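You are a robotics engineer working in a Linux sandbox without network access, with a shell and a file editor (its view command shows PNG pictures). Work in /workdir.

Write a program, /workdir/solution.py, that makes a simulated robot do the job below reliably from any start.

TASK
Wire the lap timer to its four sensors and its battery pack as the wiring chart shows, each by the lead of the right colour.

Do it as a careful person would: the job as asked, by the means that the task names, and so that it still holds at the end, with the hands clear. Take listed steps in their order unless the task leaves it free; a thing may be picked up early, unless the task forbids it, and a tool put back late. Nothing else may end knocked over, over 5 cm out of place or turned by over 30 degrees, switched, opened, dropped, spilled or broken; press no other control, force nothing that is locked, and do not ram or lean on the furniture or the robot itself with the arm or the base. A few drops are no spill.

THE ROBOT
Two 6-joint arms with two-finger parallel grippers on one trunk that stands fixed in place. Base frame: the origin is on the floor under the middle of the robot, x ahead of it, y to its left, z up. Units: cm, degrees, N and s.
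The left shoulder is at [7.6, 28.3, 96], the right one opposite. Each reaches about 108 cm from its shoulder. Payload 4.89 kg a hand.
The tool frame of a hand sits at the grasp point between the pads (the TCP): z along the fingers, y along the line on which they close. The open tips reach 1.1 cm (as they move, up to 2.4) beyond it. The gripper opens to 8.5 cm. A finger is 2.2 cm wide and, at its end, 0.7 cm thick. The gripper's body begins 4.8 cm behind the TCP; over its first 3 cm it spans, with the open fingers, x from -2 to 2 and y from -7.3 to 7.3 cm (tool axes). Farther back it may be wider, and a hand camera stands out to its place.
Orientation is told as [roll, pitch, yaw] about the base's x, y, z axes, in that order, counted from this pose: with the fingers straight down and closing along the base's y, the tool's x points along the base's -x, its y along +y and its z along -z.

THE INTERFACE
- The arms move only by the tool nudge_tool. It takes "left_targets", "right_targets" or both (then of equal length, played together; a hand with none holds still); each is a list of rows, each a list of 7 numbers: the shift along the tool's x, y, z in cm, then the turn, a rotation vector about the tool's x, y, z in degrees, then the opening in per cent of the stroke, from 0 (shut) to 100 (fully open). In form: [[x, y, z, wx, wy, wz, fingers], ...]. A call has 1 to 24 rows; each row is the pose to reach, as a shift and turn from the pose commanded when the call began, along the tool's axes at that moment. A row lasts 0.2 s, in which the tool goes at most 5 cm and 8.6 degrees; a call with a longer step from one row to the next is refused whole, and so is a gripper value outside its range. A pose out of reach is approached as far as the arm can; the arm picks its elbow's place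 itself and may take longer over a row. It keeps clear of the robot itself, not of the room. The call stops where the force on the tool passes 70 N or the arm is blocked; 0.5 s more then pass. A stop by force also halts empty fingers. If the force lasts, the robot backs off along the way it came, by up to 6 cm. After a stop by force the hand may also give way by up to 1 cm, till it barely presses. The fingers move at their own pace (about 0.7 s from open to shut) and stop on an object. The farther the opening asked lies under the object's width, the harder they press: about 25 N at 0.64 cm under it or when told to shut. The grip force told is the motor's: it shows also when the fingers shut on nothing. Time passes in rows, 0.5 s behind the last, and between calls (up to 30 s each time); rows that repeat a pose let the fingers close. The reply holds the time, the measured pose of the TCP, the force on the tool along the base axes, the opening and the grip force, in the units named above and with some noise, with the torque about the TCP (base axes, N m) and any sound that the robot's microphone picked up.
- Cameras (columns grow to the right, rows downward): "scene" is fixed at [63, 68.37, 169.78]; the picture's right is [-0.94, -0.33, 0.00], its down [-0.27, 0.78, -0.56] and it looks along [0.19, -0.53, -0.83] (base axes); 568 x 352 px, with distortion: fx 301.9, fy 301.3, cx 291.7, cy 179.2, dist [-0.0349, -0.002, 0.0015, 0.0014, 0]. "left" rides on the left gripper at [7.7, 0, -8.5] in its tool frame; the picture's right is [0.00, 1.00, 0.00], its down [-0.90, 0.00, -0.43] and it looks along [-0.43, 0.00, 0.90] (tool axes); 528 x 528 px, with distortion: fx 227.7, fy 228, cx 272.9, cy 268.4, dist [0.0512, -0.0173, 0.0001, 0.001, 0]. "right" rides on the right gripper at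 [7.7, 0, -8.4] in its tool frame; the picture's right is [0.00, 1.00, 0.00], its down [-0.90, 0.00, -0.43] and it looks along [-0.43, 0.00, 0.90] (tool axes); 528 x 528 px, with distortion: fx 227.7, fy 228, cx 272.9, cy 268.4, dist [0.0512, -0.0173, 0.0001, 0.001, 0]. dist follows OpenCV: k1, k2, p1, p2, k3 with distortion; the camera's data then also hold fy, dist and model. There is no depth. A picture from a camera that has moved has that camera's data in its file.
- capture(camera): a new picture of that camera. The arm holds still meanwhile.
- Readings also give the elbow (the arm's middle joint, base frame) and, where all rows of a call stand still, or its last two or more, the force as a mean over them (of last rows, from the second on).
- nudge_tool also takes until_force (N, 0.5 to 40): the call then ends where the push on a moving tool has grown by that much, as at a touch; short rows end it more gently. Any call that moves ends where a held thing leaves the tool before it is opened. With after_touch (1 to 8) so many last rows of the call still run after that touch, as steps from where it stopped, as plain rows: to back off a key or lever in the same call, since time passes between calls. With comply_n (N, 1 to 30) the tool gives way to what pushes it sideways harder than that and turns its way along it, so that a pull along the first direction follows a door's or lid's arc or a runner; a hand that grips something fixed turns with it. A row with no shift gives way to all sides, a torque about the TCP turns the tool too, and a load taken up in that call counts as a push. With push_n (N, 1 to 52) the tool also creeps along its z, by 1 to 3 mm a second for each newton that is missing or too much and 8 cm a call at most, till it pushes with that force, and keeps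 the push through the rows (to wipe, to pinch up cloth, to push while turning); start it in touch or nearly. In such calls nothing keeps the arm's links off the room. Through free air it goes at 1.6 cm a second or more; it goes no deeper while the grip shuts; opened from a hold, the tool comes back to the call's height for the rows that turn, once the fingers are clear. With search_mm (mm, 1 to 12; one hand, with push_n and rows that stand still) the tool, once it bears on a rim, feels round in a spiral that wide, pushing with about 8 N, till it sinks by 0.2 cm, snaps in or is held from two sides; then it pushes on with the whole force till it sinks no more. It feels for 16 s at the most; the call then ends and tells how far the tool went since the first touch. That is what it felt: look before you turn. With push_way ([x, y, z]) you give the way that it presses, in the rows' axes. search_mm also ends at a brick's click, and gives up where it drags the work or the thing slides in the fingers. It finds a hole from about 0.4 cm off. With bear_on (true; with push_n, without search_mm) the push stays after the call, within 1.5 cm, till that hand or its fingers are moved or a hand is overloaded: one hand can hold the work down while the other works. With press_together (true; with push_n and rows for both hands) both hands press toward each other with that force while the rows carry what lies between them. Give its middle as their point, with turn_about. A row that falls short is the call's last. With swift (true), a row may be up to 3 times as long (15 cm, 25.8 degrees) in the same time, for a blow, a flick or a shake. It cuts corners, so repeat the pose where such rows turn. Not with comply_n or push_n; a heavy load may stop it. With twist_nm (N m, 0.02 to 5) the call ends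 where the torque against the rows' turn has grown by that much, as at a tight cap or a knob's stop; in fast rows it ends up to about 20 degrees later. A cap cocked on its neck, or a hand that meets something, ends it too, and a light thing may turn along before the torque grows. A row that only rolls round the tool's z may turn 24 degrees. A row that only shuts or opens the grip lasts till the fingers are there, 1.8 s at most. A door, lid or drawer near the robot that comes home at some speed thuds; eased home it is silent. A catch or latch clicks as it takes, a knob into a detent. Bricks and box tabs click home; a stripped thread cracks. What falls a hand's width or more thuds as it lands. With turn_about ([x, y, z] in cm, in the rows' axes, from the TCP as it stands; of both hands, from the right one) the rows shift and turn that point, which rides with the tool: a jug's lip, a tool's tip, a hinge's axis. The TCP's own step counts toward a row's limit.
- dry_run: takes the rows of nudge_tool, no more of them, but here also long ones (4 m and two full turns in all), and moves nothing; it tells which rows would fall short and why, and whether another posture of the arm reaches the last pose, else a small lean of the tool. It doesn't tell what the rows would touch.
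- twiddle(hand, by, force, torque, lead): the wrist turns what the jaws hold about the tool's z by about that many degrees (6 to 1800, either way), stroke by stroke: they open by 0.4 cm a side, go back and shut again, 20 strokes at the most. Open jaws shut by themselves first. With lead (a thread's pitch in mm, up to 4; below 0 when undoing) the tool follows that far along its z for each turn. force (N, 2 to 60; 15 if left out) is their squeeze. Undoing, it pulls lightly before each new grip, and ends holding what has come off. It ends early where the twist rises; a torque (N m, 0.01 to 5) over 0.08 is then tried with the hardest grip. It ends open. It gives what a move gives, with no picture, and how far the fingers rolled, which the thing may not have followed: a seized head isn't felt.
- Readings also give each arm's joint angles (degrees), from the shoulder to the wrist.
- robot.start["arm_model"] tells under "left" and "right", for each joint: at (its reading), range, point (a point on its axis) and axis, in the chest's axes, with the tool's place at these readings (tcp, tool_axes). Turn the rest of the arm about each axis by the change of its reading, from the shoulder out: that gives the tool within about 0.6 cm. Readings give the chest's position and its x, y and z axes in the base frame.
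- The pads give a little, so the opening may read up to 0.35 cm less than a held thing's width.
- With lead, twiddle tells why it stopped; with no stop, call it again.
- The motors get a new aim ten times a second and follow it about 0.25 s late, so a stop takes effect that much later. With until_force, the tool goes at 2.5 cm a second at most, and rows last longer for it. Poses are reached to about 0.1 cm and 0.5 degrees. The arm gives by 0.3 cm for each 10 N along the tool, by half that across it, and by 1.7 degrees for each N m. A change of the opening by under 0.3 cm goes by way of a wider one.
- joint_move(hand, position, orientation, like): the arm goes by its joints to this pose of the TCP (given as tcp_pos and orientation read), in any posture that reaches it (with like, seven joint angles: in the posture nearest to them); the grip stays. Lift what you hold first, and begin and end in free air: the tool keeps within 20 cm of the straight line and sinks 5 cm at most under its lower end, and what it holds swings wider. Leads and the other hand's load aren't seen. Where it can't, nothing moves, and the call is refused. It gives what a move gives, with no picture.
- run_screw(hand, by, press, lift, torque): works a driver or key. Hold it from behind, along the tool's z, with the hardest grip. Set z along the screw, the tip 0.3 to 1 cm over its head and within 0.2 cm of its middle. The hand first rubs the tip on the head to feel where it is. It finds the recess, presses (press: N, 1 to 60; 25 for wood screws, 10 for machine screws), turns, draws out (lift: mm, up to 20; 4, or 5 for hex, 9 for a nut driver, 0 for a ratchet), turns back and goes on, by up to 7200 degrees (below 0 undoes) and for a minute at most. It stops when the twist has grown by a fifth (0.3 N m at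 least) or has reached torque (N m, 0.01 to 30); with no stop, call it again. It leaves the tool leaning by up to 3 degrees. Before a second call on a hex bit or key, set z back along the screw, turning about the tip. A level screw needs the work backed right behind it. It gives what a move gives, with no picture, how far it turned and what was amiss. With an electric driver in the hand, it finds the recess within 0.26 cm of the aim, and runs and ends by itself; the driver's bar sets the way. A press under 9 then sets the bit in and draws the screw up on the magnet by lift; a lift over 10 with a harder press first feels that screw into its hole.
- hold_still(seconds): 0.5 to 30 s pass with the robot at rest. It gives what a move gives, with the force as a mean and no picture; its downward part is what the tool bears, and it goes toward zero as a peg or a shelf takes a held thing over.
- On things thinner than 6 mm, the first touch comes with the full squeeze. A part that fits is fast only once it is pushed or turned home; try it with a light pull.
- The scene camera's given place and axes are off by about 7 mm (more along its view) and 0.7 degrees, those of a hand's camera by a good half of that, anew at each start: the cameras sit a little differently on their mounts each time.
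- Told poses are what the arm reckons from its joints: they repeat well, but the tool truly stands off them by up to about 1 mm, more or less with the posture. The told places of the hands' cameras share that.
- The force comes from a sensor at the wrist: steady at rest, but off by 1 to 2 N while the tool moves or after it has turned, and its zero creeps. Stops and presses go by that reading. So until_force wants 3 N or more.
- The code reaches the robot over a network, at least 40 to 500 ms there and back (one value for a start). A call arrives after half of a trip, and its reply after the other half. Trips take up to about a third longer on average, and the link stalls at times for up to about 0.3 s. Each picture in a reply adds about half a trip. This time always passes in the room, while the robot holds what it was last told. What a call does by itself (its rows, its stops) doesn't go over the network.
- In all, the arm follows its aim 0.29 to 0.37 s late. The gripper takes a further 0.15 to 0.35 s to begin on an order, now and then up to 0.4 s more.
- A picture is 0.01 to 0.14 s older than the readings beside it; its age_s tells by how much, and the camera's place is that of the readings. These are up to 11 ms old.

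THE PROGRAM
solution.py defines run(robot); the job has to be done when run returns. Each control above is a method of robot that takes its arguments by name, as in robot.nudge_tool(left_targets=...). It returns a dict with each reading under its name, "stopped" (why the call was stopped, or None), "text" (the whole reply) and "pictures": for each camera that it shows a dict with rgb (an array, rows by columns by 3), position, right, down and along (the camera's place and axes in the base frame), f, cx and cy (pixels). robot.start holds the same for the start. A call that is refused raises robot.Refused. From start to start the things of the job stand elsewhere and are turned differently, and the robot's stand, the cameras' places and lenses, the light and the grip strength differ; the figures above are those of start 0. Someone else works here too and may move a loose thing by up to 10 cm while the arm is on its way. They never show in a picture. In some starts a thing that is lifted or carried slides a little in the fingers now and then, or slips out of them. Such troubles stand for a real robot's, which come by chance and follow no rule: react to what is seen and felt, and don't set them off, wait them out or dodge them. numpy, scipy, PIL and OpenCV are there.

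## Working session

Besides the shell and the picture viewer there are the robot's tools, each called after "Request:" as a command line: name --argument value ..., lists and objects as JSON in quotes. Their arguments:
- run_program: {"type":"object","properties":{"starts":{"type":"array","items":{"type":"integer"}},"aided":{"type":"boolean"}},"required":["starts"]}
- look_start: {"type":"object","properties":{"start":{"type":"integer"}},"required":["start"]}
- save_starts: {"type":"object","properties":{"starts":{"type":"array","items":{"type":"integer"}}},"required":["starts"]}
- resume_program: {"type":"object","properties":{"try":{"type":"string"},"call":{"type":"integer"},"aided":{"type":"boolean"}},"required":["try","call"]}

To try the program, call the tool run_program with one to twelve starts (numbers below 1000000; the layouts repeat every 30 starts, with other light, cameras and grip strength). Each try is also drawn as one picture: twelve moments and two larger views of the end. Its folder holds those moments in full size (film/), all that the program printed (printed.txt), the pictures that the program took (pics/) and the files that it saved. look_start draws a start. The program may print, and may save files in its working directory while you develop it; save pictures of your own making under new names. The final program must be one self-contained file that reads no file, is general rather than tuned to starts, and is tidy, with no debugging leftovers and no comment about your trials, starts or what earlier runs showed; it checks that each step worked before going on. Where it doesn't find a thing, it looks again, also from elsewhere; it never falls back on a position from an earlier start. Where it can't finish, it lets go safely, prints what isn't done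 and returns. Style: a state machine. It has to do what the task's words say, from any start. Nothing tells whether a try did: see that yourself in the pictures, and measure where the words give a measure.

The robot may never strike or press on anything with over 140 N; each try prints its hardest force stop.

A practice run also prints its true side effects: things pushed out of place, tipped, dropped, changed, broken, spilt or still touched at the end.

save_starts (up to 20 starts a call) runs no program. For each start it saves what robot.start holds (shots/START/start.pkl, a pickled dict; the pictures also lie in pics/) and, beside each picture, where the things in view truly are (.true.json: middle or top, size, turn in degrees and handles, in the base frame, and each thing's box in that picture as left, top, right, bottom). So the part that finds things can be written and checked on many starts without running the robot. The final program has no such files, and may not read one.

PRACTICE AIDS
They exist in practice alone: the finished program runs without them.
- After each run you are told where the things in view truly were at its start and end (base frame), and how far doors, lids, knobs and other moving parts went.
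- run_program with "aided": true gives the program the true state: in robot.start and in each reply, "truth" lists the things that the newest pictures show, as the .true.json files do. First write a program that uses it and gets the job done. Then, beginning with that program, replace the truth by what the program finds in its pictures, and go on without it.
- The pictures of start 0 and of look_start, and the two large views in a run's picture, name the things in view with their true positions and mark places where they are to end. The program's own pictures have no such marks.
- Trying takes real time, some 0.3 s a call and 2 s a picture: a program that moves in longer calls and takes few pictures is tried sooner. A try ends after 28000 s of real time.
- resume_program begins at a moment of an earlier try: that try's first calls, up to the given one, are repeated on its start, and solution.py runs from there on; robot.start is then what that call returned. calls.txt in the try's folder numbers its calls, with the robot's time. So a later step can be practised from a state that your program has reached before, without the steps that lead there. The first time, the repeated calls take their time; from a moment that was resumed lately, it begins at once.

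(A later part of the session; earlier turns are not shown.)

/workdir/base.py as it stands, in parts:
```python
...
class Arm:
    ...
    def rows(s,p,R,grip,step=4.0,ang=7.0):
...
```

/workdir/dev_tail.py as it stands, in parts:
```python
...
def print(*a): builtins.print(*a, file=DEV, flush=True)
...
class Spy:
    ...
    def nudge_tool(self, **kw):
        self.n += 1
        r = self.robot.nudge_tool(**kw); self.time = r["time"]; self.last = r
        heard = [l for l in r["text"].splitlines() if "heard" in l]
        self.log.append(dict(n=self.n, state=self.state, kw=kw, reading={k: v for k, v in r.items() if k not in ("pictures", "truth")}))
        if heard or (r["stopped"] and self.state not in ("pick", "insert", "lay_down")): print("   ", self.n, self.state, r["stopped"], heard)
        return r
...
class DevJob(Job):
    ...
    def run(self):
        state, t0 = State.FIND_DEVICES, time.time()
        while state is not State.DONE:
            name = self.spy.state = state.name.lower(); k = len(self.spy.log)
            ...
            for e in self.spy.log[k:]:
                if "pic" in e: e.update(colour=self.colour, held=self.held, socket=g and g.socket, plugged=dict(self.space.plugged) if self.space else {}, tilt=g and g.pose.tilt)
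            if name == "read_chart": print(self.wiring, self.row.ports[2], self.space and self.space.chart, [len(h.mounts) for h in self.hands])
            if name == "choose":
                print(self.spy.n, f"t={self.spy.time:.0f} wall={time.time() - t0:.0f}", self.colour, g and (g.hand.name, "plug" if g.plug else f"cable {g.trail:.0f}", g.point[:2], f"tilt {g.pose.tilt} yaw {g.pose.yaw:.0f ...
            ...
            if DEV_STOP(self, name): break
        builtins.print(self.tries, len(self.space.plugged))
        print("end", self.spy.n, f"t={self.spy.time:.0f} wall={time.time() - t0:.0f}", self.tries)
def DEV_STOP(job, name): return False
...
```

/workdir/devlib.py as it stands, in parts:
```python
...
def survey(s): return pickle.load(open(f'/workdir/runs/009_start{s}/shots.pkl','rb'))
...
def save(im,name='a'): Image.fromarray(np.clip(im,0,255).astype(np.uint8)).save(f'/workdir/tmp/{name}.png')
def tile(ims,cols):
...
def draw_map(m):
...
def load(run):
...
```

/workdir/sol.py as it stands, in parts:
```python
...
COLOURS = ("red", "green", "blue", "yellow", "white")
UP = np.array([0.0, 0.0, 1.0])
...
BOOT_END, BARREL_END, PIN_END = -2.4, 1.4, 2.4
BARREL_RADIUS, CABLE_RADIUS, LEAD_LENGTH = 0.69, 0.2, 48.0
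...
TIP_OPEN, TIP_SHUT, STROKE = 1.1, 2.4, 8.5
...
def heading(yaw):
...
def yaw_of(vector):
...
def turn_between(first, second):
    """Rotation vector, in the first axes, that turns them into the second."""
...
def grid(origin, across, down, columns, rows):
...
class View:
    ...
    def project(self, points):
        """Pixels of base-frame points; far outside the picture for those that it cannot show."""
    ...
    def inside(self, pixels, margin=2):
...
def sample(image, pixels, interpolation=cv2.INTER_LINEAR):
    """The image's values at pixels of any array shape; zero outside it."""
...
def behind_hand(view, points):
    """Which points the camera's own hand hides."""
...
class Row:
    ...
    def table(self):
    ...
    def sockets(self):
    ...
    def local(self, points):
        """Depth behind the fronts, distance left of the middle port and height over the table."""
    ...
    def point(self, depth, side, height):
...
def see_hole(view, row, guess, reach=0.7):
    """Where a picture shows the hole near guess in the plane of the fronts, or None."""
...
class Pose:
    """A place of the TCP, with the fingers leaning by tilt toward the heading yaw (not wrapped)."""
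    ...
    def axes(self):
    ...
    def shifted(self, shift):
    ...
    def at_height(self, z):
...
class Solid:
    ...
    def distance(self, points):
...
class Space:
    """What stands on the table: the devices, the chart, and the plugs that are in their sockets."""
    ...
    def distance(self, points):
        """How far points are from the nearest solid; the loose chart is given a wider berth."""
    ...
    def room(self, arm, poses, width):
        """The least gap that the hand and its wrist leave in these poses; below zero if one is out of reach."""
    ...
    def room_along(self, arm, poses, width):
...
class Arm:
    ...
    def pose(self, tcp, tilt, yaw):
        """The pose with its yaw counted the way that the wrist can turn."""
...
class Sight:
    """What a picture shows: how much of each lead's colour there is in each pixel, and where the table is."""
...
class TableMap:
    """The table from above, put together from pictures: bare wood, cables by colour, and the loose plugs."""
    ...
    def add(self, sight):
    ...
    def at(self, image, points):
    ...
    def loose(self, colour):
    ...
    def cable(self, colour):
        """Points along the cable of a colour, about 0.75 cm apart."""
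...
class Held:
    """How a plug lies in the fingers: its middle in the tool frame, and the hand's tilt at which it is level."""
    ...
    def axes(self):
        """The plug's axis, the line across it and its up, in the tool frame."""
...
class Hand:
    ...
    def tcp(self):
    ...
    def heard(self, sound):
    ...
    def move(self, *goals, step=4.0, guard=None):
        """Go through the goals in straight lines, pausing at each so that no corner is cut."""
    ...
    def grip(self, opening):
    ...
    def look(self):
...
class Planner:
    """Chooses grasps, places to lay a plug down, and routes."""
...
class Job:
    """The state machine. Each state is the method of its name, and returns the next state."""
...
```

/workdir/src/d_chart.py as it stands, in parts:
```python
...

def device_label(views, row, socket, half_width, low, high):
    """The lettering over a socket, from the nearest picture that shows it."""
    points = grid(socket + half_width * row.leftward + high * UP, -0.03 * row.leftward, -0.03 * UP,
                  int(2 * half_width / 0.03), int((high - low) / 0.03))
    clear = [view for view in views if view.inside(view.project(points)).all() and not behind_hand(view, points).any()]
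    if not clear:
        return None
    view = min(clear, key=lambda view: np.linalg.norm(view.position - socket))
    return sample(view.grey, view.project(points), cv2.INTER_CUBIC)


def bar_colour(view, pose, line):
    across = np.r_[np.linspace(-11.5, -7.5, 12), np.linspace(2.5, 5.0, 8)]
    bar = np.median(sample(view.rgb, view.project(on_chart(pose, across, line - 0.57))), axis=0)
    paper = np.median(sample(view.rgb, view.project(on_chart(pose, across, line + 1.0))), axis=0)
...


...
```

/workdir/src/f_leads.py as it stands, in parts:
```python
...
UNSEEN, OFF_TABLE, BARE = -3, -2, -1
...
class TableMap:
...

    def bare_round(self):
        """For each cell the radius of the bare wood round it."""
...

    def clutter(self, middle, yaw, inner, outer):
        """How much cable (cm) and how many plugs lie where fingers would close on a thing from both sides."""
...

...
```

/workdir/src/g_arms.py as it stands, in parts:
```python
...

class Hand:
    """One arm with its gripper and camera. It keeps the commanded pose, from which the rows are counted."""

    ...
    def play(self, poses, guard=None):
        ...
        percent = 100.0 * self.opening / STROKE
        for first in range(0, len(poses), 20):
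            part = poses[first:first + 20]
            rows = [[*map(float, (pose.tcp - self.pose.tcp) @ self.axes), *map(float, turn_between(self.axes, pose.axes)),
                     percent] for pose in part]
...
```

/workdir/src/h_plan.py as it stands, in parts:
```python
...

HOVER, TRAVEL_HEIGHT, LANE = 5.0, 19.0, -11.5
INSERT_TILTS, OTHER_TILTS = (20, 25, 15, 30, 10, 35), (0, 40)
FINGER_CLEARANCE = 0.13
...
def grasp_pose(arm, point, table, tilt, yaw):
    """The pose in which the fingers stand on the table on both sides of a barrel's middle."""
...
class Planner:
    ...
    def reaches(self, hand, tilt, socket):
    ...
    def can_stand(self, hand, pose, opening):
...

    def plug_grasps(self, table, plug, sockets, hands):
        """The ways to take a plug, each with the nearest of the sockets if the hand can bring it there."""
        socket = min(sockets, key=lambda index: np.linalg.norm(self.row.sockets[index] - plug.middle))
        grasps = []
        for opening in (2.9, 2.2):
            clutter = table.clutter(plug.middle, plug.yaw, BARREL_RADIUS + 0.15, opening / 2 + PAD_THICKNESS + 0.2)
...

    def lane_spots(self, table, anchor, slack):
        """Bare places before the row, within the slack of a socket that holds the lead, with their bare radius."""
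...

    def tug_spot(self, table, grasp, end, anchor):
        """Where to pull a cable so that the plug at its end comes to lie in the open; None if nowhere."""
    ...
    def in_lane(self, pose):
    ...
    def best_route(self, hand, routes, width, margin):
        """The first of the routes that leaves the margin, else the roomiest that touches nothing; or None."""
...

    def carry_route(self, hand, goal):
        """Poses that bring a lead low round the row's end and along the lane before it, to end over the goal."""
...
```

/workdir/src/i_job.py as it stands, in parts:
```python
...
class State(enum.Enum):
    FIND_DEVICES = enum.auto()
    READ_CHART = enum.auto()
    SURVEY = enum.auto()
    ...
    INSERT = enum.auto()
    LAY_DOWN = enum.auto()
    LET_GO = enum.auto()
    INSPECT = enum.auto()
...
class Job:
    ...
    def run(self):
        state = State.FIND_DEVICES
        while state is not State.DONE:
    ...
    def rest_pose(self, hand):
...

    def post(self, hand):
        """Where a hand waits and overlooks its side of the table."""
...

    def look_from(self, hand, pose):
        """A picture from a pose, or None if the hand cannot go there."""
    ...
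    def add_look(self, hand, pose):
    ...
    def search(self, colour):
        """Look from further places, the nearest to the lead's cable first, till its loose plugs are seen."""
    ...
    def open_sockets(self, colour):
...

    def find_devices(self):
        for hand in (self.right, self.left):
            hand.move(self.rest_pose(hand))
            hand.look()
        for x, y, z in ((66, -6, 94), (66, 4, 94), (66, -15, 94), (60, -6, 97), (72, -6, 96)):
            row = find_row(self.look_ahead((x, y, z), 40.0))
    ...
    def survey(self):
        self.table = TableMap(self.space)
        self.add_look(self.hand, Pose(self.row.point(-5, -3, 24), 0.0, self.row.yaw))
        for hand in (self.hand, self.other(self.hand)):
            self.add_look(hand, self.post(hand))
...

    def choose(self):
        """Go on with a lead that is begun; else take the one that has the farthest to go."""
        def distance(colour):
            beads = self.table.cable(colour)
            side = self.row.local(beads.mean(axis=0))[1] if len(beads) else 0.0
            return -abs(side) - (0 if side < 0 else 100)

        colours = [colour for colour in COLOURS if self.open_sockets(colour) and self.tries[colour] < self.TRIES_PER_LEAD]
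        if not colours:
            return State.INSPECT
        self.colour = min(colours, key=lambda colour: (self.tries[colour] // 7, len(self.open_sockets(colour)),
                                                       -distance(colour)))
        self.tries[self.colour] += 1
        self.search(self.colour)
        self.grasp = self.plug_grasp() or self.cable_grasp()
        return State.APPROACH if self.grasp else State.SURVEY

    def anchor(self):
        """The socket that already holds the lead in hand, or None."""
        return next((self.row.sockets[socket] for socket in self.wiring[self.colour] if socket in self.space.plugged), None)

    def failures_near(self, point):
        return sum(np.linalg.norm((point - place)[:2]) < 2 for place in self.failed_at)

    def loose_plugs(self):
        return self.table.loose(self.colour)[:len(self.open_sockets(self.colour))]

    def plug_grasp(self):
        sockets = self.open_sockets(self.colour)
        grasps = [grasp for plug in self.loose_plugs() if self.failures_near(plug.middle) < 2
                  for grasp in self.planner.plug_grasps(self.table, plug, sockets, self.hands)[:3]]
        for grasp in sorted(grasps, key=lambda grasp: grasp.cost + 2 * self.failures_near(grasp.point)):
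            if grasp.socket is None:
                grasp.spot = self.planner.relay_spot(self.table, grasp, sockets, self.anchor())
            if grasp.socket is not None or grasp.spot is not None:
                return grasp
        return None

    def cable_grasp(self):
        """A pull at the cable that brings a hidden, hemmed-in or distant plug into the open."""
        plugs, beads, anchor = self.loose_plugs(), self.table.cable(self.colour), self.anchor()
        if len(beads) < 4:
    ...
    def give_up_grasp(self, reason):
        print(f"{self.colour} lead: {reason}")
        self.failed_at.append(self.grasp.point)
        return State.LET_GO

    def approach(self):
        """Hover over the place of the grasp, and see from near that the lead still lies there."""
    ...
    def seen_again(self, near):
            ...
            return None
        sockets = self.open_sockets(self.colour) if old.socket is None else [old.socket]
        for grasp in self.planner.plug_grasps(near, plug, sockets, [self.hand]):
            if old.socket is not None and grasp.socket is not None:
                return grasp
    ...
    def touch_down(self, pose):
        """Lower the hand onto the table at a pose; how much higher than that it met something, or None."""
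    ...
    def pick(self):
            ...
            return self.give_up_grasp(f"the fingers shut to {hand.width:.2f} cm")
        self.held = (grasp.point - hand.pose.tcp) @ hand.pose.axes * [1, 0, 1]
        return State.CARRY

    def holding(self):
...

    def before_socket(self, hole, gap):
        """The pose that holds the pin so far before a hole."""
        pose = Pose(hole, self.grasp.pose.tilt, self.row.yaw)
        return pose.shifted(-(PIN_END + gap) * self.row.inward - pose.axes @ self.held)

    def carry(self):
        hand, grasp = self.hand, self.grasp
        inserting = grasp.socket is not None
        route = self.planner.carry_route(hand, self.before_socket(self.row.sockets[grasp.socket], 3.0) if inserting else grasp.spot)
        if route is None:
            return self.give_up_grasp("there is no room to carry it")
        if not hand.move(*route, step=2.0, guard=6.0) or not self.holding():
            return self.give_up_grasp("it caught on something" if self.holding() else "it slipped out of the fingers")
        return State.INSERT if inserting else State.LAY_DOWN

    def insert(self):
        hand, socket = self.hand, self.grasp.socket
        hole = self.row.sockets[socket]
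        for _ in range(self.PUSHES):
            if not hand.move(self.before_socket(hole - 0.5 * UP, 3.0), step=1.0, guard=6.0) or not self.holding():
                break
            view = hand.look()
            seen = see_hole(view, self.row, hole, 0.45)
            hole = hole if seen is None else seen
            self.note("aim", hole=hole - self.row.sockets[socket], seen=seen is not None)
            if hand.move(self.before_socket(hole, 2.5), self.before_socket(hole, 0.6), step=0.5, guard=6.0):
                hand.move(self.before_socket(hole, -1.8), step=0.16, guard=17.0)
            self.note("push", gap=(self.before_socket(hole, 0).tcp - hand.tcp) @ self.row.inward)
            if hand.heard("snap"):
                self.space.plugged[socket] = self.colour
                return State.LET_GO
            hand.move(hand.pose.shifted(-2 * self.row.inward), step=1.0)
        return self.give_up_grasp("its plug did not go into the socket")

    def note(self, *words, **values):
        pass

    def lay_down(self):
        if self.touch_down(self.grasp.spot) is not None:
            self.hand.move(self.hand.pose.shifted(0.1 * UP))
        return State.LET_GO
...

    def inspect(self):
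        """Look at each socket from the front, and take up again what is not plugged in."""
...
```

```bash
cd /workdir && python3 - <<'EOF'
import pickle,numpy as np
for s in range(30):
    st=pickle.load(open(f'/workdir/shots/{s}/start.pkl','rb'))
    p=np.round(st['pictures']['scene']['position'])
    if p[2]<175: print(s,p,end='; ')
EOF
python3 - <<'EOF'
import re
p='/workdir/src/g_arms.py'; s=open(p).read()
old=s[s.index('        for first in range(0, len(poses), 20):'):s.index('            rows = [[')]
new='''        while poses:
            turned = [np.linalg.norm(turn_between(self.axes, pose.axes)) for pose in poses[:20]]
            count = next((index + 1 for index, turn in enumerate(turned) if guard and turn > GUARDED_TURN), 20)
            part, poses = poses[:count], poses[count:]
'''
s=s.replace(old,new)
s=s.replace('''class Hand:
''','''# The force sensor's zero shifts as the hand turns, so a call that is guarded by force turns only so far.
GUARDED_TURN = 20.0


class Hand:
''',1)
open(p,'w').write(s)

p='/workdir/src/d_chart.py'; s=open(p).read()
old=s[s.index('def device_label'):s.index('def bar_colour')]
new='''def device_label(views, row, socket, half_width, low, high):
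    """The lettering over a socket, from the nearest picture that shows both; or None."""
    for view in sorted(views, key=lambda view: np.linalg.norm(view.position - socket)):
        hole = see_hole(view, row, socket, 0.5)
        if hole is None:
            continue
        points = grid(hole + half_width * row.leftward + high * UP, -0.03 * row.leftward, -0.03 * UP,
                      int(2 * half_width / 0.03), int((high - low) / 0.03))
        if view.inside(view.project(points)).all() and not behind_hand(view, points).any():
            return sample(view.grey, view.project(points), cv2.INTER_CUBIC)
    return None


'''
s=s.replace(old,new); open(p,'w').write(s)

p='/workdir/src/f_leads.py'; s=open(p).read()
old=s[s.index('    def bare_round'):s.index('    def clutter')]
new='''    def bare_round(self, lifted=None):
        """For each cell the radius of the bare wood round it, once the lead of a colour is lifted."""
        bare = (self.labels == BARE) | (self.labels == COLOURS.index(lifted) if lifted else False)
        return cv2.distanceTransform(bare.astype(np.uint8), cv2.DIST_L2, 5) * self.CELL

'''
s=s.replace(old,new); open(p,'w').write(s)
EOF
cat t_plan.py
```

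```text
0 [ 63.  68. 170.]; 2 [ 52. -86. 149.]; 4 [ 32. 128. 165.]; 5 [ 47. -70. 171.]; 7 [ 71. -54. 174.]; 8 [ 44. -72. 155.]; 10 [ 42.  38. 174.]; 12 [ 58.  54. 174.]; 14 [ 54.  76. 159.]; 15 [ 47. -82. 154.]; 17 [ 31. -76. 147.]; 19 [ 45.  61. 161.]; 22 [ 59.  65. 171.]; 24 [ 39. -77. 155.]; 27 [ 48. -78. 143.]; from devlib import *
import time
np.set_printoptions(precision=1,suppress=True)
rows=pickle.load(open('tmp/rows.pkl','rb')); charts=pickle.load(open('tmp/charts.pkl','rb'))
class R: start=pickle.load(open('shots/0/start.pkl','rb'))
for s in SURVEY:
    sh=survey(s)['shots']; off,row=rows[s]; sp=S.Space(row,np.array(charts[s],float))
    m=S.TableMap(sp)
    for x in sh[:4]: m.add(S.Sight(view(x,off[x['arm']]),sp))
    j=S.Job(R); j.row,j.space,j.table=row,sp,m; j.planner=S.Planner(sp,j.hands); j.wiring=dict(blue=(0,5),red=(1,7),white=(2,6),green=(3,9),yellow=(4,8))
    o=[]
    for c in S.COLOURS:
        j.colour=c; t0=time.time(); g=j.plug_grasp() or j.cable_grasp()
        if g is None: o.append(c+' NONE'); continue
        h=g.hand; h.pose=j.post(h); r1=j.planner.travel_route(h,g.hover,g.opening); h.pose=g.pose; j.grasp=g; j.held=(g.point-g.pose.tcp)@g.pose.axes
        r2=j.planner.carry_route(h,g.spot or j.before_socket(row.sockets[g.socket],3))
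        o.append(f"{c[0]}:{h.name[0]} {'P' if g.plug else 'C%d'%g.trail} t{g.pose.tilt} c{g.cost:.1f} s{g.socket}{'' if r1 else ' NOTRAVEL'}{'' if r2 else ' NOCARRY'} {time.time()-t0:.1f}s")
    print(s,' | '.join(o))
```

```bash
cd /workdir && python3 - <<'EOF'
p='/workdir/src/h_plan.py'; s=open(p).read()
s=s.replace('''HOVER, TRAVEL_HEIGHT, LANE = 5.0, 19.0, -11.5
''','''HOVER, TRAVEL_HEIGHT, CARRY_HEIGHT, LANE = 5.0, 19.0, 8.5, -11.5
''')
old=s[s.index('    def plug_grasps'):s.index('        grasps = []\n')]
new='''    def nearest(self, sockets, point):
        return min(sockets, key=lambda index: np.linalg.norm(self.row.sockets[index] - point))

    def can_take(self, spot, yaw, socket):
        """Whether a hand could bring a plug that lies about there to a socket."""
        return any(self.reaches(hand, tilt, socket) and all(
            self.can_stand(hand, grasp_pose(hand.arm, spot + shift * self.row.leftward, self.row.table, tilt, yaw), 4.0)
            for shift in (-3, 3)) for hand in self.hands for tilt in INSERT_TILTS)

    def plug_grasps(self, table, plug, socket, hands):
        """The ways to take a plug, the best first; each with the socket if the hand can bring it there."""
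'''
s=s.replace(old,new)
old=s[s.index('    def lane_spots'):s.index('    def tug_spot')]
new='''    def lane_spots(self, table, anchor, slack, lifted=None):
        """Places before the row, within the slack of what holds the lead's other end, with their bare radius."""
        spots = grid(self.row.point(-14, -60, 0), 1.5 * self.row.inward, 1.5 * self.row.leftward, 7, 81).reshape(-1, 3)
        if anchor is not None:
            spots = spots[np.linalg.norm(spots - anchor, axis=1) < slack]
        return spots, table.at(table.bare_round(lifted), spots)

    def relay_spot(self, table, grasp, socket, anchor):
        """Where to lay a plug so that a hand can take it from there to its socket; None if nowhere."""
        spots, bare = self.lane_spots(table, anchor, LEAD_LENGTH - 12)
        costs = 2 * (4 - np.minimum(bare, 4)) + 0.02 * np.linalg.norm(spots - grasp.point, axis=1)
        for index, turn in itertools.product(np.argsort(costs), (0, 45, -45, 90, -90)):
            yaw = self.row.yaw + turn
            pose = grasp_pose(grasp.hand.arm, spots[index], self.row.table, grasp.pose.tilt, yaw + 180 * grasp.backward)
            if self.can_stand(grasp.hand, pose, 4.0) and self.can_take(spots[index], yaw, socket):
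                return pose
        return None

    def landing_spot(self, table, grasp, goal, socket):
        """Where the far plug of a lifted lead is to land: in the open, most of the lead's length from the goal."""
        spots, bare = self.lane_spots(table, goal.tcp, LEAD_LENGTH - 9, grasp.colour)
        costs = (8 - np.minimum(bare, 8) + 0.15 * np.abs(np.linalg.norm(spots - goal.tcp, axis=1) - (LEAD_LENGTH - 14))
                 + 0.06 * np.linalg.norm(spots - grasp.point, axis=1))
        best = spots[np.argsort(costs)[:25]]
        return next((spot for spot in best if self.can_take(spot, yaw_of(spot - goal.tcp), socket)), best[0])

    def lifting_spot(self, table, colour, landing):
        """Where to lift a lead so that it runs along its own track and round the end of the row."""
        depths, sides, _ = self.row.local(table.cable(colour)).T
        if not (depths > -2).any():
            return landing
        side, ends = np.median(sides[depths > -2]), self.row.local(self.row.boxes)[:, 1]
        side = max(side, ends.max() + 11) if side > 0 else min(side, ends.min() - 11)
        return self.row.point(-6, np.clip(side, -50 - self.row.ports[:, 1].mean(), 50 - self.row.ports[:, 1].mean()), 0)

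'''
s=s.replace(old,new)
old=s[s.index('    def carry_route'):]
new='''    def ways_out(self, hand):
        """Ways to lift a held lead off the table and, as far as need be, away from the row's end and the chart."""
        outward = np.sign(self.row.local(hand.pose.tcp)[1]) * self.row.leftward
        for height, aside in itertools.product((CARRY_HEIGHT, 11.0, 15.0), (0, 5, 10, 16)):
            lifted = hand.pose.at_height(max(hand.pose.tcp[2], self.row.table + height))
            yield [lifted, lifted.shifted(aside * outward)]

    def best_carry(self, hand, routes):
        return self.best_route(hand, routes, 1.4, min(2.0, self.space.room(hand.arm, [hand.pose], 1.4) - 0.1))

    def low_route(self, hand, goal):
        """Poses that bring a lead low round the row's end and along the lane before it, to end over the goal."""
        routes = []
        for way, turn_early in itertools.product(self.ways_out(hand), (True, False)):
            front = self.in_lane(way[-1]).at_height(min(way[-1].tcp[2], self.row.table + 11))
            front = Pose(front.tcp, goal.tilt, goal.yaw) if turn_early else front
            routes.append(way + [front, self.in_lane(goal).at_height(front.tcp[2]), goal.at_height(self.row.table + CARRY_HEIGHT)])
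        return self.best_carry(hand, routes)

    def high_route(self, table, grasp, goal, far_socket):
        """Poses that peel a free lead off the table and off other leads, land its far plug and end over the goal."""
        landing = self.landing_spot(table, grasp, goal, far_socket)
        spots = [self.lifting_spot(table, grasp.colour, landing), landing]
        droop = (-4.0 if grasp.backward else 4.0) * heading(goal.yaw)
        last = goal.at_height(self.row.table + CARRY_HEIGHT)
        routes = []
        for height, way in itertools.product((LEAD_LENGTH + 1, LEAD_LENGTH - 5), self.ways_out(grasp.hand)):
            high = [Pose(spot + droop + height * UP, 0.0 if grasp.backward else 45.0, goal.yaw) for spot in spots]
            slope = Pose(0.3 * high[1].tcp + 0.7 * self.in_lane(last).tcp + 8 * UP, goal.tilt, goal.yaw)
            routes.append(way + high + [slope, self.in_lane(last).shifted(2 * UP), last])
        return self.best_carry(grasp.hand, routes)
'''
s=s.replace(old,new); open(p,'w').write(s)

p='/workdir/src/i_job.py'; s=open(p).read()
s=s.replace('''    FIND_DEVICES = enum.auto()
''','''    CALIBRATE = enum.auto()
    FIND_DEVICES = enum.auto()
''').replace('''    LAY_DOWN = enum.auto()
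''','''    SET_ASIDE = enum.auto()
    LAY_DOWN = enum.auto()
''').replace("state = State.FIND_DEVICES","state = State.CALIBRATE")
s=s.replace('''    def find_devices(self):
        for hand in (self.right, self.left):
            hand.move(self.rest_pose(hand))
            hand.look()
''','''    def calibrate(self):
        """Learn how each hand's camera sits on its mount, from the finger pads against the table."""
        for hand in (self.right, self.left):
            hand.move(self.rest_pose(hand))
        for hand in (self.left, self.right):
            for x, side, z in ((60, 40, 90), (60, 30, 90), (58, 35, 94), (62, 46, 89), (58, 24, 89), (64, 38, 96)):
                if len(hand.mounts) < 3:
                    hand.move(Pose(np.array([x, side * hand.arm.side, z], float), 0.0, 0.0))
                    hand.look()
            hand.move(self.rest_pose(hand))
        return State.FIND_DEVICES

    def find_devices(self):
''')
s=s.replace('''        self.add_look(self.hand, Pose(self.row.point(-5, -3, 24), 0.0, self.row.yaw))
''','''        self.add_look(self.hand, self.overlook(self.hand, -3, (-7, -11, -15)))
''')
old=s[s.index('    def post(self'):s.index('    def look_from')]
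new='''    def overlook(self, hand, side, depths):
        """The first of some poses high over the table that keeps well clear of the chart."""
        poses = [Pose(self.row.point(depth, side, 24), 0.0, self.row.yaw) for depth in depths]
        return next((pose for pose in poses if self.space.room(hand.arm, [pose], STROKE) > 3), poses[-1])

    def post(self, hand):
        """Where a hand waits and overlooks its side of the table."""
        return self.overlook(hand, self.row.local(hand.arm.base)[1], (3, -2, -8))

'''
s=s.replace(old,new)
old=s[s.index('    def choose(self)'):s.index('    def cable_grasp')]
new='''    def choose(self):
        """Go on with a lead that is begun; else take the one that is the easiest to pick up."""
        colours = [colour for colour in COLOURS if self.open_sockets(colour) and self.tries[colour] < self.TRIES_PER_LEAD]
        if not colours:
            return State.INSPECT
        self.colour = min(colours, key=lambda colour: (
            self.tries[colour] // 5, len(self.open_sockets(colour)),
            min((grasp.cost for grasp in self.plug_grasps(colour)), default=np.inf)))
        self.search(self.colour)
        self.grasp = self.plug_grasp() or self.cable_grasp()
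        self.tries[self.colour] += 1 if self.grasp else 3
        return State.APPROACH if self.grasp else State.SURVEY

    def anchor(self):
        """The socket that already holds the lead in hand, or None."""
        return next((self.row.sockets[socket] for socket in self.wiring[self.colour] if socket in self.space.plugged), None)

    def failures_near(self, point):
        return sum(np.linalg.norm((point - place)[:2]) < 2 for place in self.failed_at)

    def loose_plugs(self, colour):
        return self.table.loose(colour)[:len(self.open_sockets(colour))]

    def socket_for(self, plug):
        return self.planner.nearest(self.open_sockets(plug.colour), plug.middle)

    def plug_grasps(self, colour):
        """The best few ways to take each loose plug of a lead."""
        grasps = [replace(grasp, cost=grasp.cost + 2 * self.failures_near(plug.middle))
                  for plug in self.loose_plugs(colour) if self.failures_near(plug.middle) < 2
                  for grasp in self.planner.plug_grasps(self.table, plug, self.socket_for(plug), self.hands)[:3]]
        return sorted(grasps, key=lambda grasp: grasp.cost)

    def plug_grasp(self):
        for grasp in self.plug_grasps(self.colour):
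            if grasp.socket is None:
                grasp.spot = self.planner.relay_spot(self.table, grasp, self.socket_for(grasp.plug), self.anchor())
            if grasp.socket is not None or grasp.spot is not None:
                return grasp
        return None

'''
s=s.replace(old,new).replace("self.loose_plugs(), self.table","self.loose_plugs(self.colour), self.table")
s=s.replace('''        self.failed_at.append(self.grasp.point)
        return State.LET_GO
''','''        self.failed_at.append(self.grasp.point)
        lifted = self.hand.opening == 0 and self.hand.width > 0.1 and self.hand.tcp[2] > self.grasp.pose.tcp[2] + 1.2
        return State.SET_ASIDE if lifted else State.LET_GO
''')
s=s.replace('''        sockets = self.open_sockets(self.colour) if old.socket is None else [old.socket]
        for grasp in self.planner.plug_grasps(near, plug, sockets, [self.hand]):
''','''        for grasp in self.planner.plug_grasps(near, plug, self.socket_for(old.plug), [self.hand]):
''')
s=s.replace('''        self.held = (grasp.point - hand.pose.tcp) @ hand.pose.axes * [1, 0, 1]
''','''        self.held = Held((grasp.point - hand.pose.tcp) @ hand.pose.axes * [1, 0, 1], grasp.pose.tilt)
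''')
old=s[s.index('    def before_socket'):s.index('    def inspect')]
new='''    def before_socket(self, hole, gap):
        """The pose that holds the plug level, with its pin so far before a hole."""
        pose = Pose(hole, self.held.tilt, self.row.yaw)
        return pose.shifted(-(PIN_END + gap) * self.row.inward - pose.axes @ self.held.middle)

    def carry(self):
        hand, grasp = self.hand, self.grasp
        goal = grasp.spot or self.before_socket(self.row.sockets[grasp.socket], 3.0)
        route = None
        if grasp.plug and self.anchor() is None:
            far_socket = next(socket for socket in self.wiring[self.colour] if socket != self.socket_for(grasp.plug))
            route = self.planner.high_route(self.table, grasp, goal, far_socket)
        route = route or self.planner.low_route(hand, goal)
        if route is None:
            return self.give_up_grasp("there is no room to carry it")
        if not hand.move(*route, step=2.0, guard=6.0) or not self.holding():
            return self.give_up_grasp("it caught on something" if self.holding() else "it slipped in the fingers")
        return State.LAY_DOWN if grasp.spot else State.INSERT

    def insert(self):
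        """Aim by a picture of the hole and the held plug, and push till it snaps in; a miss tells where the pin is."""
        hand, socket = self.hand, self.grasp.socket
        hole = self.row.sockets[socket]
        for _ in range(self.PUSHES):
            if not hand.move(self.before_socket(hole - 0.5 * UP, 3.0), step=1.0, guard=6.0) or not self.holding():
                break
            view = hand.look()
            seen = see_hole(view, self.row, self.row.sockets[socket], 0.45)
            hole = hole if seen is None else seen
            before = self.held
            self.held = self.held.seen(view, self.colour) or self.held
            self.note("aim", hole=hole - self.row.sockets[socket], seen=seen is not None, rise=(self.held.middle - before.middle) @ before.axes[2], pitch=before.tilt - self.held.tilt if before is not self.held else np.nan)
            if self.space.room(hand.arm, [self.before_socket(hole, 0.0)], 1.4) < 0:
                break
            if hand.move(self.before_socket(hole, 2.5), self.before_socket(hole, 0.6), step=0.5, guard=6.0):
                hand.move(self.before_socket(hole, -2.0), step=0.16, guard=17.0)
            gap = (self.before_socket(hole, 0.0).tcp - hand.tcp) @ self.row.inward
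            self.note("push", gap=gap)
            if hand.heard("snap"):
                self.space.plugged[socket] = self.colour
                return State.LET_GO
            if abs(gap) < 0.8:
                self.held.middle = self.held.middle + gap * self.held.axes[0]
            hand.move(hand.pose.shifted(-2 * self.row.inward), step=1.0)
        return self.give_up_grasp("its plug did not go into the socket")

    def note(self, *words, **values):
        pass

    def set_aside(self):
        """Bring what the fingers still hold to a bare place or back to where it lay, to begin anew from there."""
        hand, grasp = self.hand, self.grasp
        bare = grasp.plug and self.planner.relay_spot(self.table, grasp, self.socket_for(grasp.plug), self.anchor())
        for grasp.spot in filter(None, (bare, grasp.pose)):
            route = self.planner.low_route(hand, grasp.spot)
            if route and hand.move(*route, step=2.0, guard=6.0):
                return State.LAY_DOWN
        return State.LET_GO

    def lay_down(self):
        if self.touch_down(self.grasp.spot) is not None:
            self.hand.move(self.hand.pose.shifted(0.1 * UP))
        return State.LET_GO

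    def let_go(self):
        """Open the fingers and lift them clear."""
        hand = self.hand
        hand.grip(max(2.2, hand.opening))
        hand.move(hand.pose.at_height(max(hand.pose.tcp[2], self.row.table + 10)), step=1.5)
        return State.SURVEY

'''
s=s.replace(old,new); open(p,'w').write(s)

p='/workdir/dev_tail.py'; s=open(p).read()
s=s.replace("State.FIND_DEVICES, time","State.CALIBRATE, time").replace("held=self.held,","held=self.held and (self.held.middle, self.held.tilt),")
s=s.replace("len(self.space.plugged))\n        print(\"end\"","self.space and len(self.space.plugged))\n        print(\"end\"")
s=s.replace('if name == "choose":','if name == "choose" and state is not State.INSPECT:')
s=s.replace('if heard or (r["stopped"] and self.state not in ("pick", "insert", "lay_down")): print("   ", self.n, self.state, r["stopped"], heard)','if heard or (r["stopped"] and self.state not in ("pick", "insert", "lay_down")): print("   ", self.n, self.state, (r["stopped"] or "")[:90], heard)')
open(p,'w').write(s)

p='/workdir/t_plan.py'; s=open(p).read()
s=s.replace("j.held=(g.point-g.pose.tcp)@g.pose.axes","j.held=S.Held((g.point-g.pose.tcp)@g.pose.axes,g.pose.tilt)")
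s=s.replace("r2=j.planner.carry_route(h,g.spot or j.before_socket(row.sockets[g.socket],3))","""goal=g.spot or j.before_socket(row.sockets[g.socket],3)
        r3=g.plug and j.planner.high_route(m,g,goal,next(k for k in j.wiring[c] if k!=j.socket_for(g.plug)))
        r2=r3 or j.planner.low_route(h,goal)
        hi=' '.join(str(row.local(p.tcp).round().astype(int).tolist()).replace(' ','') for p in r3[2:4]) if r3 else 'low'""")
s=s.replace("{time.time()-t0:.1f}s","{hi}").replace("' | '.join(o)","'\\n   '.join(o)")
open(p,'w').write(s)
EOF
python3 t_plan.py
```

```text
1 r:l P t20 c0.5 s1 [-2,36,49] [-3,38,49]
   g:l P t30 c0.5 s3 [-2,34,49] [-4,24,49]
   b:r P t20 c0.0 s0 [-2,-40,49] [-6,-27,49]
   y:r P t30 c0.5 s8 [-2,-43,49] [-1,-54,49]
   w:l P t30 c0.5 s6 [-2,50,49] [-1,48,49]
2 r:l P t15 c6.3 sNone [-3,33,43] [-7,22,43]
   g:l C9 t15 c10.0 sNone low
   b:r P t20 c0.0 s0 [-2,-44,49] [-5,-25,49]
   y:r P t20 c0.0 s8 [-2,-37,49] [-1,-39,49]
   w:l P t20 c0.0 s6 [-2,52,49] [-1,47,49]
5 r:l P t25 c0.2 s1 low
   g:l P t20 c0.0 s3 [-2,30,49] [-1,30,49]
   b:r P t20 c0.0 s0 [-2,-39,49] [-6,-27,49]
   y:r C12 t30 c10.0 sNone low
   w:l P t20 c0.0 s6 [-2,44,49] [-1,46,49]
6 r:l P t20 c3.2 s1 [-2,30,49] [-1,37,49]
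   g:l P t40 c4.0 sNone [-2,32,49] [-1,52,49]
   b:r P t20 c0.0 s0 [-2,-44,49] [-5,-27,49]
   y:r P t20 c0.0 s8 [-2,-42,49] [-4,-55,49]
   w:l P t35 c0.8 s6 [-2,44,49] [-1,46,49]
8 r:l P t20 c0.0 s1 [-2,30,49] [-1,36,49]
   g:l P t20 c0.0 s3 [-2,43,49] [-7,31,49]
   b:r P t25 c0.2 s0 [-2,-49,49] [-6,-27,49]
   y:r P t20 c0.0 s8 [-2,-44,49] [-1,-54,49]
   w:l P t20 c0.0 s6 [-2,51,49] [-7,46,49]
12 r:l P t20 c0.3 s1 [-2,38,49] [-5,41,49]
   g:l P t20 c0.0 s3 [-2,30,49] [-4,27,49]
   b:r P t35 c0.8 s0 [-2,-40,49] [-5,-27,49]
   y:r P t20 c0.0 s8 [-2,-38,49] [-1,-54,49]
   w:l P t25 c0.4 s6 [-2,41,49] [-1,50,49]
14 r:l P t20 c0.0 s1 [-2,31,49] [-7,36,49]
   g:l P t20 c0.0 s3 [-2,38,49] [-5,18,49]
   b:r P t20 c0.0 s0 [-2,-49,49] [-5,-27,49]
   y:r P t20 c0.0 s8 [-2,-45,49] [-4,-40,49]
   w:l P t20 c0.0 s6 [-2,49,49] [-1,47,49]
17 r:l P t20 c0.0 s1 [-2,31,49] [-4,38,49]
   g:l P t20 c0.0 s3 [-2,37,49] [-7,23,49]
   b:r P t20 c0.0 s0 [-2,-43,49] [-6,-27,49]
   y:r C30 t30 c10.0 sNone NOCARRY low
   w:l P t35 c0.8 s6 [-2,49,49] [-4,46,49]
22 r:l P t0 c5.0 sNone low
   g:l P t20 c0.0 s3 [-2,41,49] [-6,18,49]
   b:r P t20 c0.0 s0 [-2,-43,49] [-5,-27,49]
   y:r P t35 c0.8 s8 [-2,-39,49] [-1,-54,49]
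   w:l P t20 c0.0 s6 [-2,51,49] [-7,38,49]
23 r:l P t15 c2.8 s1 [-2,30,49] [-4,32,49]
   g:l P t20 c0.4 s3 [-2,41,49] [-4,35,49]
   b:r C17 t0 c10.0 sNone low
   y:r P t10 c4.5 sNone [-3,-35,43] [-7,-9,43]
   w:l P t35 c0.8 s6 low
24 r:l P t20 c0.0 s1 [-2,30,49] [-4,33,49]
   g:l P t20 c2.6 s3 [-2,42,49] [-4,20,49]
   b:r P t20 c0.0 s0 [-2,-44,49] [-6,-26,49]
   y:r P t0 c4.0 sNone [-3,-35,49] [-7,-11,49]
   w:l P t35 c0.8 s6 low
27 r:l P t20 c2.8 s1 [-2,31,49] [-1,37,49]
   g:l P t20 c0.0 s3 [-2,30,49] [-4,25,49]
   b:r P t20 c0.5 s0 [-2,-38,49] [-6,-27,49]
   yellow NONE
   w:l P t35 c0.8 s6 [-2,40,49] [-1,49,49]
```

```bash
cd /workdir && cat > synth.py <<'EOF'
from devlib import *
import json
np.set_printoptions(precision=1,suppress=True,linewidth=200)
WIRING=dict(blue=(0,5),red=(1,7),white=(2,6),green=(3,9),yellow=(4,8))
def truth(s):
    T=[]
    for f in glob.glob(f'/workdir/shots/{s}/pics/*.true.json')+glob.glob(f'/workdir/shots/{s}/*.true.json'):
        t=json.load(open(f)); T+=t if isinstance(t,list) else t.get('things',[])
    return T
if __name__=='__main__':
    T=truth(0); print(T[:3]); print(sorted({t['name'] for t in T}))
EOF
python3 synth.py; ls shots/0 shots/0/pics; python3 -c "
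import pickle;print({k:round(v[1].ports[2][1],1) for k,v in pickle.load(open('/workdir/tmp/rows.pkl','rb')).items()})"
```

```text
[{'name': 'blue lead', 'centre': [89.0, -51.1, 74.3], 'corners': [[97.1, -42.5, 74.7], [80.1, -54.3, 74.2], [82.7, -57.9, 74.2], [100.2, -47.4, 74.7]], 'top_z': 74.7, 'box': [297, 76, 340, 91]}, {'name': 'blue plug', 'centre': [99.0, -41.3, 74.7], 'size': [1.4, 1.4, 4.8], 'yaw': -58.0, 'tilt': 90, 'foot_top_z': [74.0, 75.4], 'box': [290, 89, 300, 92]}, {'name': 'blue plug', 'centre': [102.1, -46.2, 74.7], 'size': [1.4, 1.4, 4.8], 'yaw': -58.0, 'tilt': 90, 'foot_top_z': [74.0, 75.4], 'box': [287, 81, 297, 85]}]
['blue lead', 'blue plug', 'green lead', 'green plug', 'red lead', 'red plug', 'white lead', 'white plug', 'yellow lead', 'yellow plug']
shots/0:
pics
start.pkl

shots/0/pics:
000_left.json
000_left.png
000_left.true.json
000_right.json
000_right.png
000_right.true.json
000_scene.json
000_scene.png
000_scene.true.json
{1: np.float64(-5.9), 2: np.float64(-6.0), 5: np.float64(-11.0), 6: np.float64(-6.0), 8: np.float64(-1.1), 12: np.float64(-0.9), 14: np.float64(-1.0), 17: np.float64(-1.1), 22: np.float64(-1.0), 23: np.float64(-6.0), 24: np.float64(-6.1), 27: np.float64(-1.0)}
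```

```bash
cd /workdir && cat >> synth.py <<'EOF'
    for s in range(30):
        T=truth(s); o=[]
        for c in S.COLOURS:
            P={tuple(t['centre']):t['yaw'] for t in T if t['name']==c+' plug'}
            o.append(f"{c[0]} "+(str(np.mean(list(P),0)[:2].round().astype(int))+f"{list(P.values())[0]+90:4.0f}"+('' if len(P)==2 else '?') if P else '-'))
        ch=[t for t in T if 'chart' in t['name']]
        print(s,' '.join(o),ch and (ch[0]['centre'][:2],ch[0]['yaw']+90))
EOF
python3 synth.py | tail -30
```

```text
0 r [101  29]  -3 g [89 35] -16 b [101 -44]  32 y [109 -31] -25 w [90 52] -12 []
1 r [86 30]   0 g [107  21] -33 b [104 -51] -21 y [104 -40]  33 w [108  37] -31 []
2 r [90 18]  37 g [107  19]  20 b [ 88 -53]  20 y [101 -44]  -9 w [92 43]  -9 []
3 r [96 29] -20 g [98 46]  -3 b [ 96 -40]  39 y [ 98 -30] -16 w [107  52]  36 []
4 r [102  24]  20 g [99 35]   9 b [100 -50]   2? y [100 -37]  22 w [107  43] -20 []
5 r [105  19] -35 g [92 20]   9 b [ 91 -61] -23 y [109 -46] -17 w [92 37]  15 []
6 r [93 18]  -2 g [109  24]  -7 b [ 97 -56]  -8 y [102 -43]  16 w [110  35] -10 []
7 r [91 32]  15 g [99 41] -30 b [110 -32]  -9 y [100 -30] -16 w [94 51]   2 []
8 r [88 27]  32 g [102  37] -23 b [107 -46]  29 y [ 90 -42]  15 w [95 52] -38 []
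9 r [92 27] -32 g [93 41] -33 b [ 96 -46]   4 y [ 95 -26]   7 w [106  45]  12 []
10 r [98 16]  16 g [105  22]  -3 b [109 -39]  18 y [ 98 -31]   9 w [89 41]  32 []
11 r [100  23]  23 g [95 36] -25 b [103 -48]  25 y [ 93 -27]  31 w [100  50] -18 []
12 r [91 33] -14 g [100  31]   0 b [110 -45] -17 y [ 97 -31]  29 w [106  43]  34 []
13 r - g [107  28]   4 b [112 -43]  -9 y [104 -37]   7 w [95 40]  31 []
14 r [91 27]  -7 g [102  40]  13 b [ 96 -48]  18 y [100 -39]  29 w [95 51]   6 []
15 r [87 29]   2 g [106  27]  25 b [ 87 -56] -23 y [ 96 -36] -12 w [89 45]  10 []
16 r [92 27]  32 g [106  39] -13 b [ 87 -46]   1 y [106 -27]  -6 w [100  50]   2 []
17 r [92 26] -18 g [103  29] -29 b [ 95 -49] -30 y [109 -35] -18 w [111  46]   2 []
18 r [90 25]  16 g [109  30]  32 b [109 -46] -17 y [108 -32]  -2 w [97 49]  24 []
19 r [93 27]  32 g [91 42]   2 b [101 -48]   0 y [106 -34] -13 w [110  35] -16 []
20 r [92 34]   5 g [102  40]  -3 b [ 97 -49]  20 y [ 90 -37]   0? w [108  33] -19 []
21 r [98 23]  -3 g [104  30]  11 b [ 88 -47]  26 y [ 95 -37]  28 w [86 50] -34? []
22 r [94 19]  23 g [98 36] -22 b [106 -45] -15? y [111 -35]  16 w [90 49] -18 []
23 r [95 20]  24 g [90 31] -24 b [111 -49]  -3 y [ 93 -39] -37 w [110  34]  17 []
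24 r [94 19] -13 g [90 32] -27 b [ 95 -53]   5 y [ 90 -37]   7 w [110  39]  28 []
25 r [93 38]   2 g [108  40]  34 b [102 -45] -19 y [ 93 -37]  -2 w [110  51] -13 []
26 r [95 26] -23 g [102  42]  26 b [104 -42]  30 y [ 94 -28] -28 w [108  48] -11 []
27 r [93 26] -33 g [104  26]  -5 b [ 92 -34]  -2 y [109 -35] -15 w [110  40]   0 []
28 r [88 26] -12 g [100  41] -34 b [110 -39]   6 y [ 91 -36]   1 w [92 39]   5 []
29 r [100  23] -23 g [89 31]  20 b [100 -43]   1? y [ 93 -27]  -5 w [104  47]  -2 []
```

```bash
cd /workdir && cat >> devlib.py <<'EOF'
def draw_solids(im,m):
    """im from draw_map; outlines the solids' footprints"""
    pts=m.points[::-1,::-1].copy(); out=im.copy()
    for z,col in ((1,(255,128,0)),):
        pts[...,2]=m.space.row.table+z
        ins=np.min([s.distance(pts) for s in m.space.solids],0)<0
        out[ins]=col
    return out
def survey_map(s):
    rows=pickle.load(open('/workdir/tmp/rows.pkl','rb')); charts=pickle.load(open('/workdir/tmp/charts.pkl','rb'))
    off,row=rows[s]; sp=S.Space(row,np.array(charts[s],float)); m=S.TableMap(sp)
    for x in survey(s)['shots'][:4]: m.add(S.Sight(view(x,off[x['arm']]),sp))
    return m
EOF
python3 - <<'EOF'
from devlib import *
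ims=[]
for s in (2,5,17,22,23,27):
    m=survey_map(s); im=np.ascontiguousarray(draw_solids(draw_map(m),m)[10:270,40:640]); cv2.putText(im,str(s),(280,240),0,0.9,(255,255,255),2); ims.append(im)
save(tile(ims,2))
EOF
```

```text
(no output)
```

View /workdir/tmp/a.png

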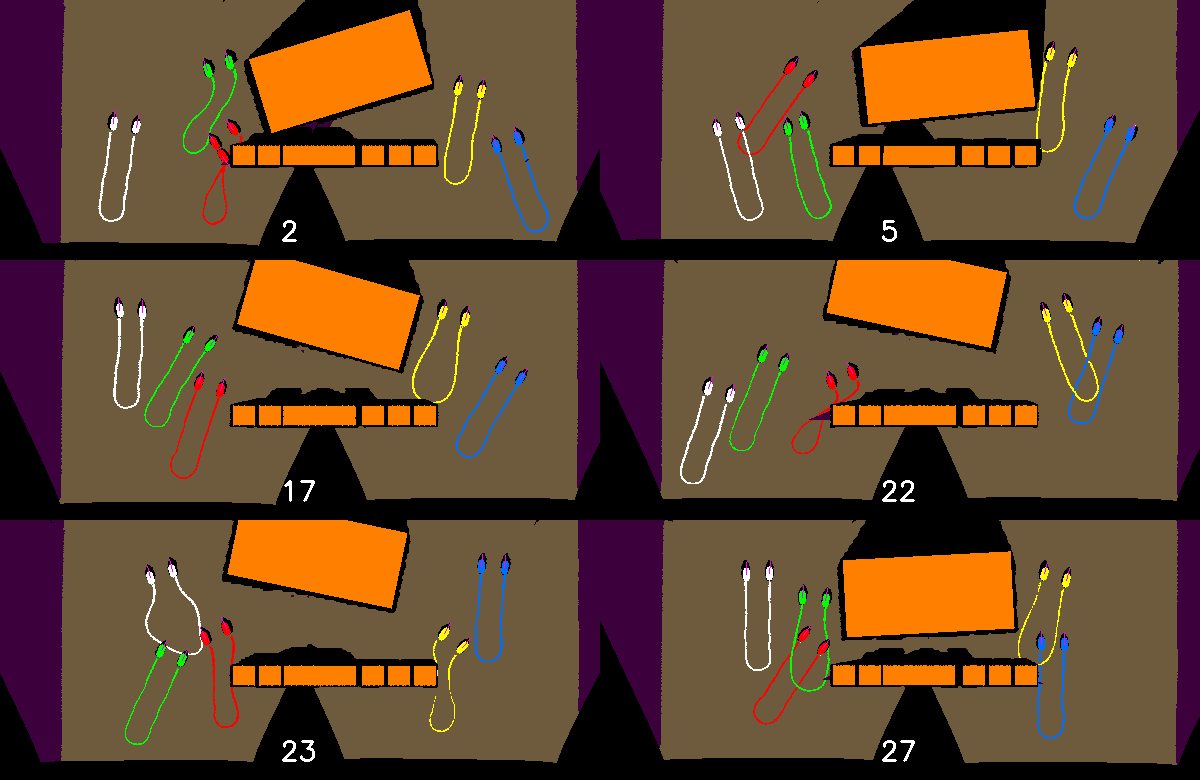

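```bash
cd /workdir && cat > t_dbg.py <<'EOF'
from devlib import *
np.set_printoptions(precision=1,suppress=True)
class R: start=pickle.load(open('shots/0/start.pkl','rb'))
for s,c in ((5,'red'),(23,'white'),(22,'red'),(17,'yellow')):
    m=survey_map(s); sp=m.space; row=sp.row
    j=S.Job(R); j.row,j.space,j.table=row,sp,m; j.planner=P=S.Planner(sp,j.hands); j.wiring=dict(blue=(0,5),red=(1,7),white=(2,6),green=(3,9),yellow=(4,8))
    j.colour=c; g=j.plug_grasp() or j.cable_grasp(); h=g.hand; h.pose=g.pose; j.grasp=g; j.held=S.Held((g.point-g.pose.tcp)@g.pose.axes,g.pose.tilt)
    goal=g.spot or j.before_socket(row.sockets[g.socket],3)
    def bc(hand,routes):
        for r in routes[:12:5]:
            r=[hand.pose]+r
            print('  ',[(row.local(b.tcp).round().astype(int).tolist(),round(b.tilt),round(b.yaw),round(sp.room_along(hand.arm,[a,b],1.4),1)) for a,b in zip(r,r[1:])])
    P.best_carry=bc; print(s,c,row.local(g.pose.tcp),g.pose.tilt,g.pose.yaw)
    if g.plug: P.high_route(m,g,goal,next(k for k in j.wiring[c] if k!=j.socket_for(g.plug)))
    else: P.low_route(h,goal)
EOF
python3 t_dbg.py
```

```text
5 red [20.2 28.5  2.6] 25 -35.999999999999986
   [([20, 28, 9], 25, -36, 6.8), ([20, 28, 9], 25, -36, 7.3), ([-2, 38, 49], 45, 0, 6.3), ([-6, -30, 49], 45, 0, -100.0), ([-10, -7, 29], 25, 0, -100.0), ([-12, 3, 11], 25, 0, 8.5), ([-7, 3, 9], 25, 0, 4.7)]
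   [([20, 28, 11], 25, -36, 6.7), ([20, 33, 11], 25, -36, 8.1), ([-2, 38, 49], 45, 0, 8.6), ([-6, -30, 49], 45, 0, -100.0), ([-10, -7, 29], 25, 0, -100.0), ([-12, 3, 11], 25, 0, 8.5), ([-7, 3, 9], 25, 0, 4.7)]
   [([20, 28, 15], 25, -36, -100.0), ([20, 38, 15], 25, -36, 8.8), ([-2, 38, 49], 45, 0, 12.8), ([-6, -30, 49], 45, 0, -100.0), ([-10, -7, 29], 25, 0, -100.0), ([-12, 3, 11], 25, 0, 8.5), ([-7, 3, 9], 25, 0, 4.7)]
23 white [25.6 41.9  2.6] 35 15.99999999999999
   [([26, 42, 9], 35, 16, 8.5), ([26, 42, 9], 35, 16, 8.5), ([-2, 36, 49], 45, 0, 8.1), ([-5, -19, 49], 45, 0, -100.0), ([-10, 3, 29], 35, 0, -100.0), ([-11, 12, 11], 35, 0, 8.3), ([-7, 12, 9], 35, 0, 4.7)]
   [([26, 42, 11], 35, 16, 8.5), ([26, 47, 11], 35, 16, 9.7), ([-2, 36, 49], 45, 0, 12.0), ([-5, -19, 49], 45, 0, -100.0), ([-10, 3, 29], 35, 0, -100.0), ([-11, 12, 11], 35, 0, 8.3), ([-7, 12, 9], 35, 0, 4.7)]
   [([26, 42, 15], 35, 16, 8.5), ([26, 52, 15], 35, 16, 9.9), ([-2, 36, 49], 45, 0, 16.0), ([-5, -19, 49], 45, 0, -100.0), ([-10, 3, 29], 35, 0, -100.0), ([-11, 12, 11], 35, 0, 8.3), ([-7, 12, 9], 35, 0, 4.7)]
22 red [11.2 22.3  2.4] 0 -159.99999999999997
   [([11, 22, 9], 0, -160, 1.1), ([11, 22, 9], 0, -160, 3.4), ([-3, 33, 49], 0, -135, -100.0), ([-5, -14, 49], 0, -135, -100.0), ([-10, 11, 29], 0, -135, -100.0), ([-11, 21, 11], 0, -135, 6.3), ([-6, 21, 9], 0, -135, 2.4)]
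   [([11, 22, 11], 0, -160, 1.1), ([11, 27, 11], 0, -160, 4.5), ([-3, 33, 49], 0, -135, -100.0), ([-5, -14, 49], 0, -135, -100.0), ([-10, 11, 29], 0, -135, -100.0), ([-11, 21, 11], 0, -135, 6.3), ([-6, 21, 9], 0, -135, 2.4)]
   [([11, 22, 15], 0, -160, -100.0), ([11, 32, 15], 0, -160, 4.6), ([-3, 33, 49], 0, -135, -100.0), ([-5, -14, 49], 0, -135, -100.0), ([-10, 11, 29], 0, -135, -100.0), ([-11, 21, 11], 0, -135, 6.3), ([-6, 21, 9], 0, -135, 2.4)]
17 yellow [  6.6 -31.4   2.6] 30 127.4573877535014
   [([7, -31, 9], 30, 127, -100.0), ([7, -31, 9], 30, 127, -100.0), ([-12, -31, 9], 30, 127, -0.4), ([-12, -54, 9], 30, 127, 4.3), ([-8, -54, 9], 30, 127, 22.4)]
   [([7, -31, 9], 30, 127, -100.0), ([7, -41, 9], 30, 127, -100.0), ([-11, -41, 9], 30, 127, 9.6), ([-12, -54, 9], 30, 127, 11.0), ([-8, -54, 9], 30, 127, 22.4)]
   [([7, -31, 11], 30, 127, -100.0), ([7, -36, 11], 30, 127, -100.0), ([-12, -36, 11], 30, 127, 4.6), ([-12, -54, 11], 30, 127, 7.2), ([-8, -54, 9], 30, 127, 22.4)]
```

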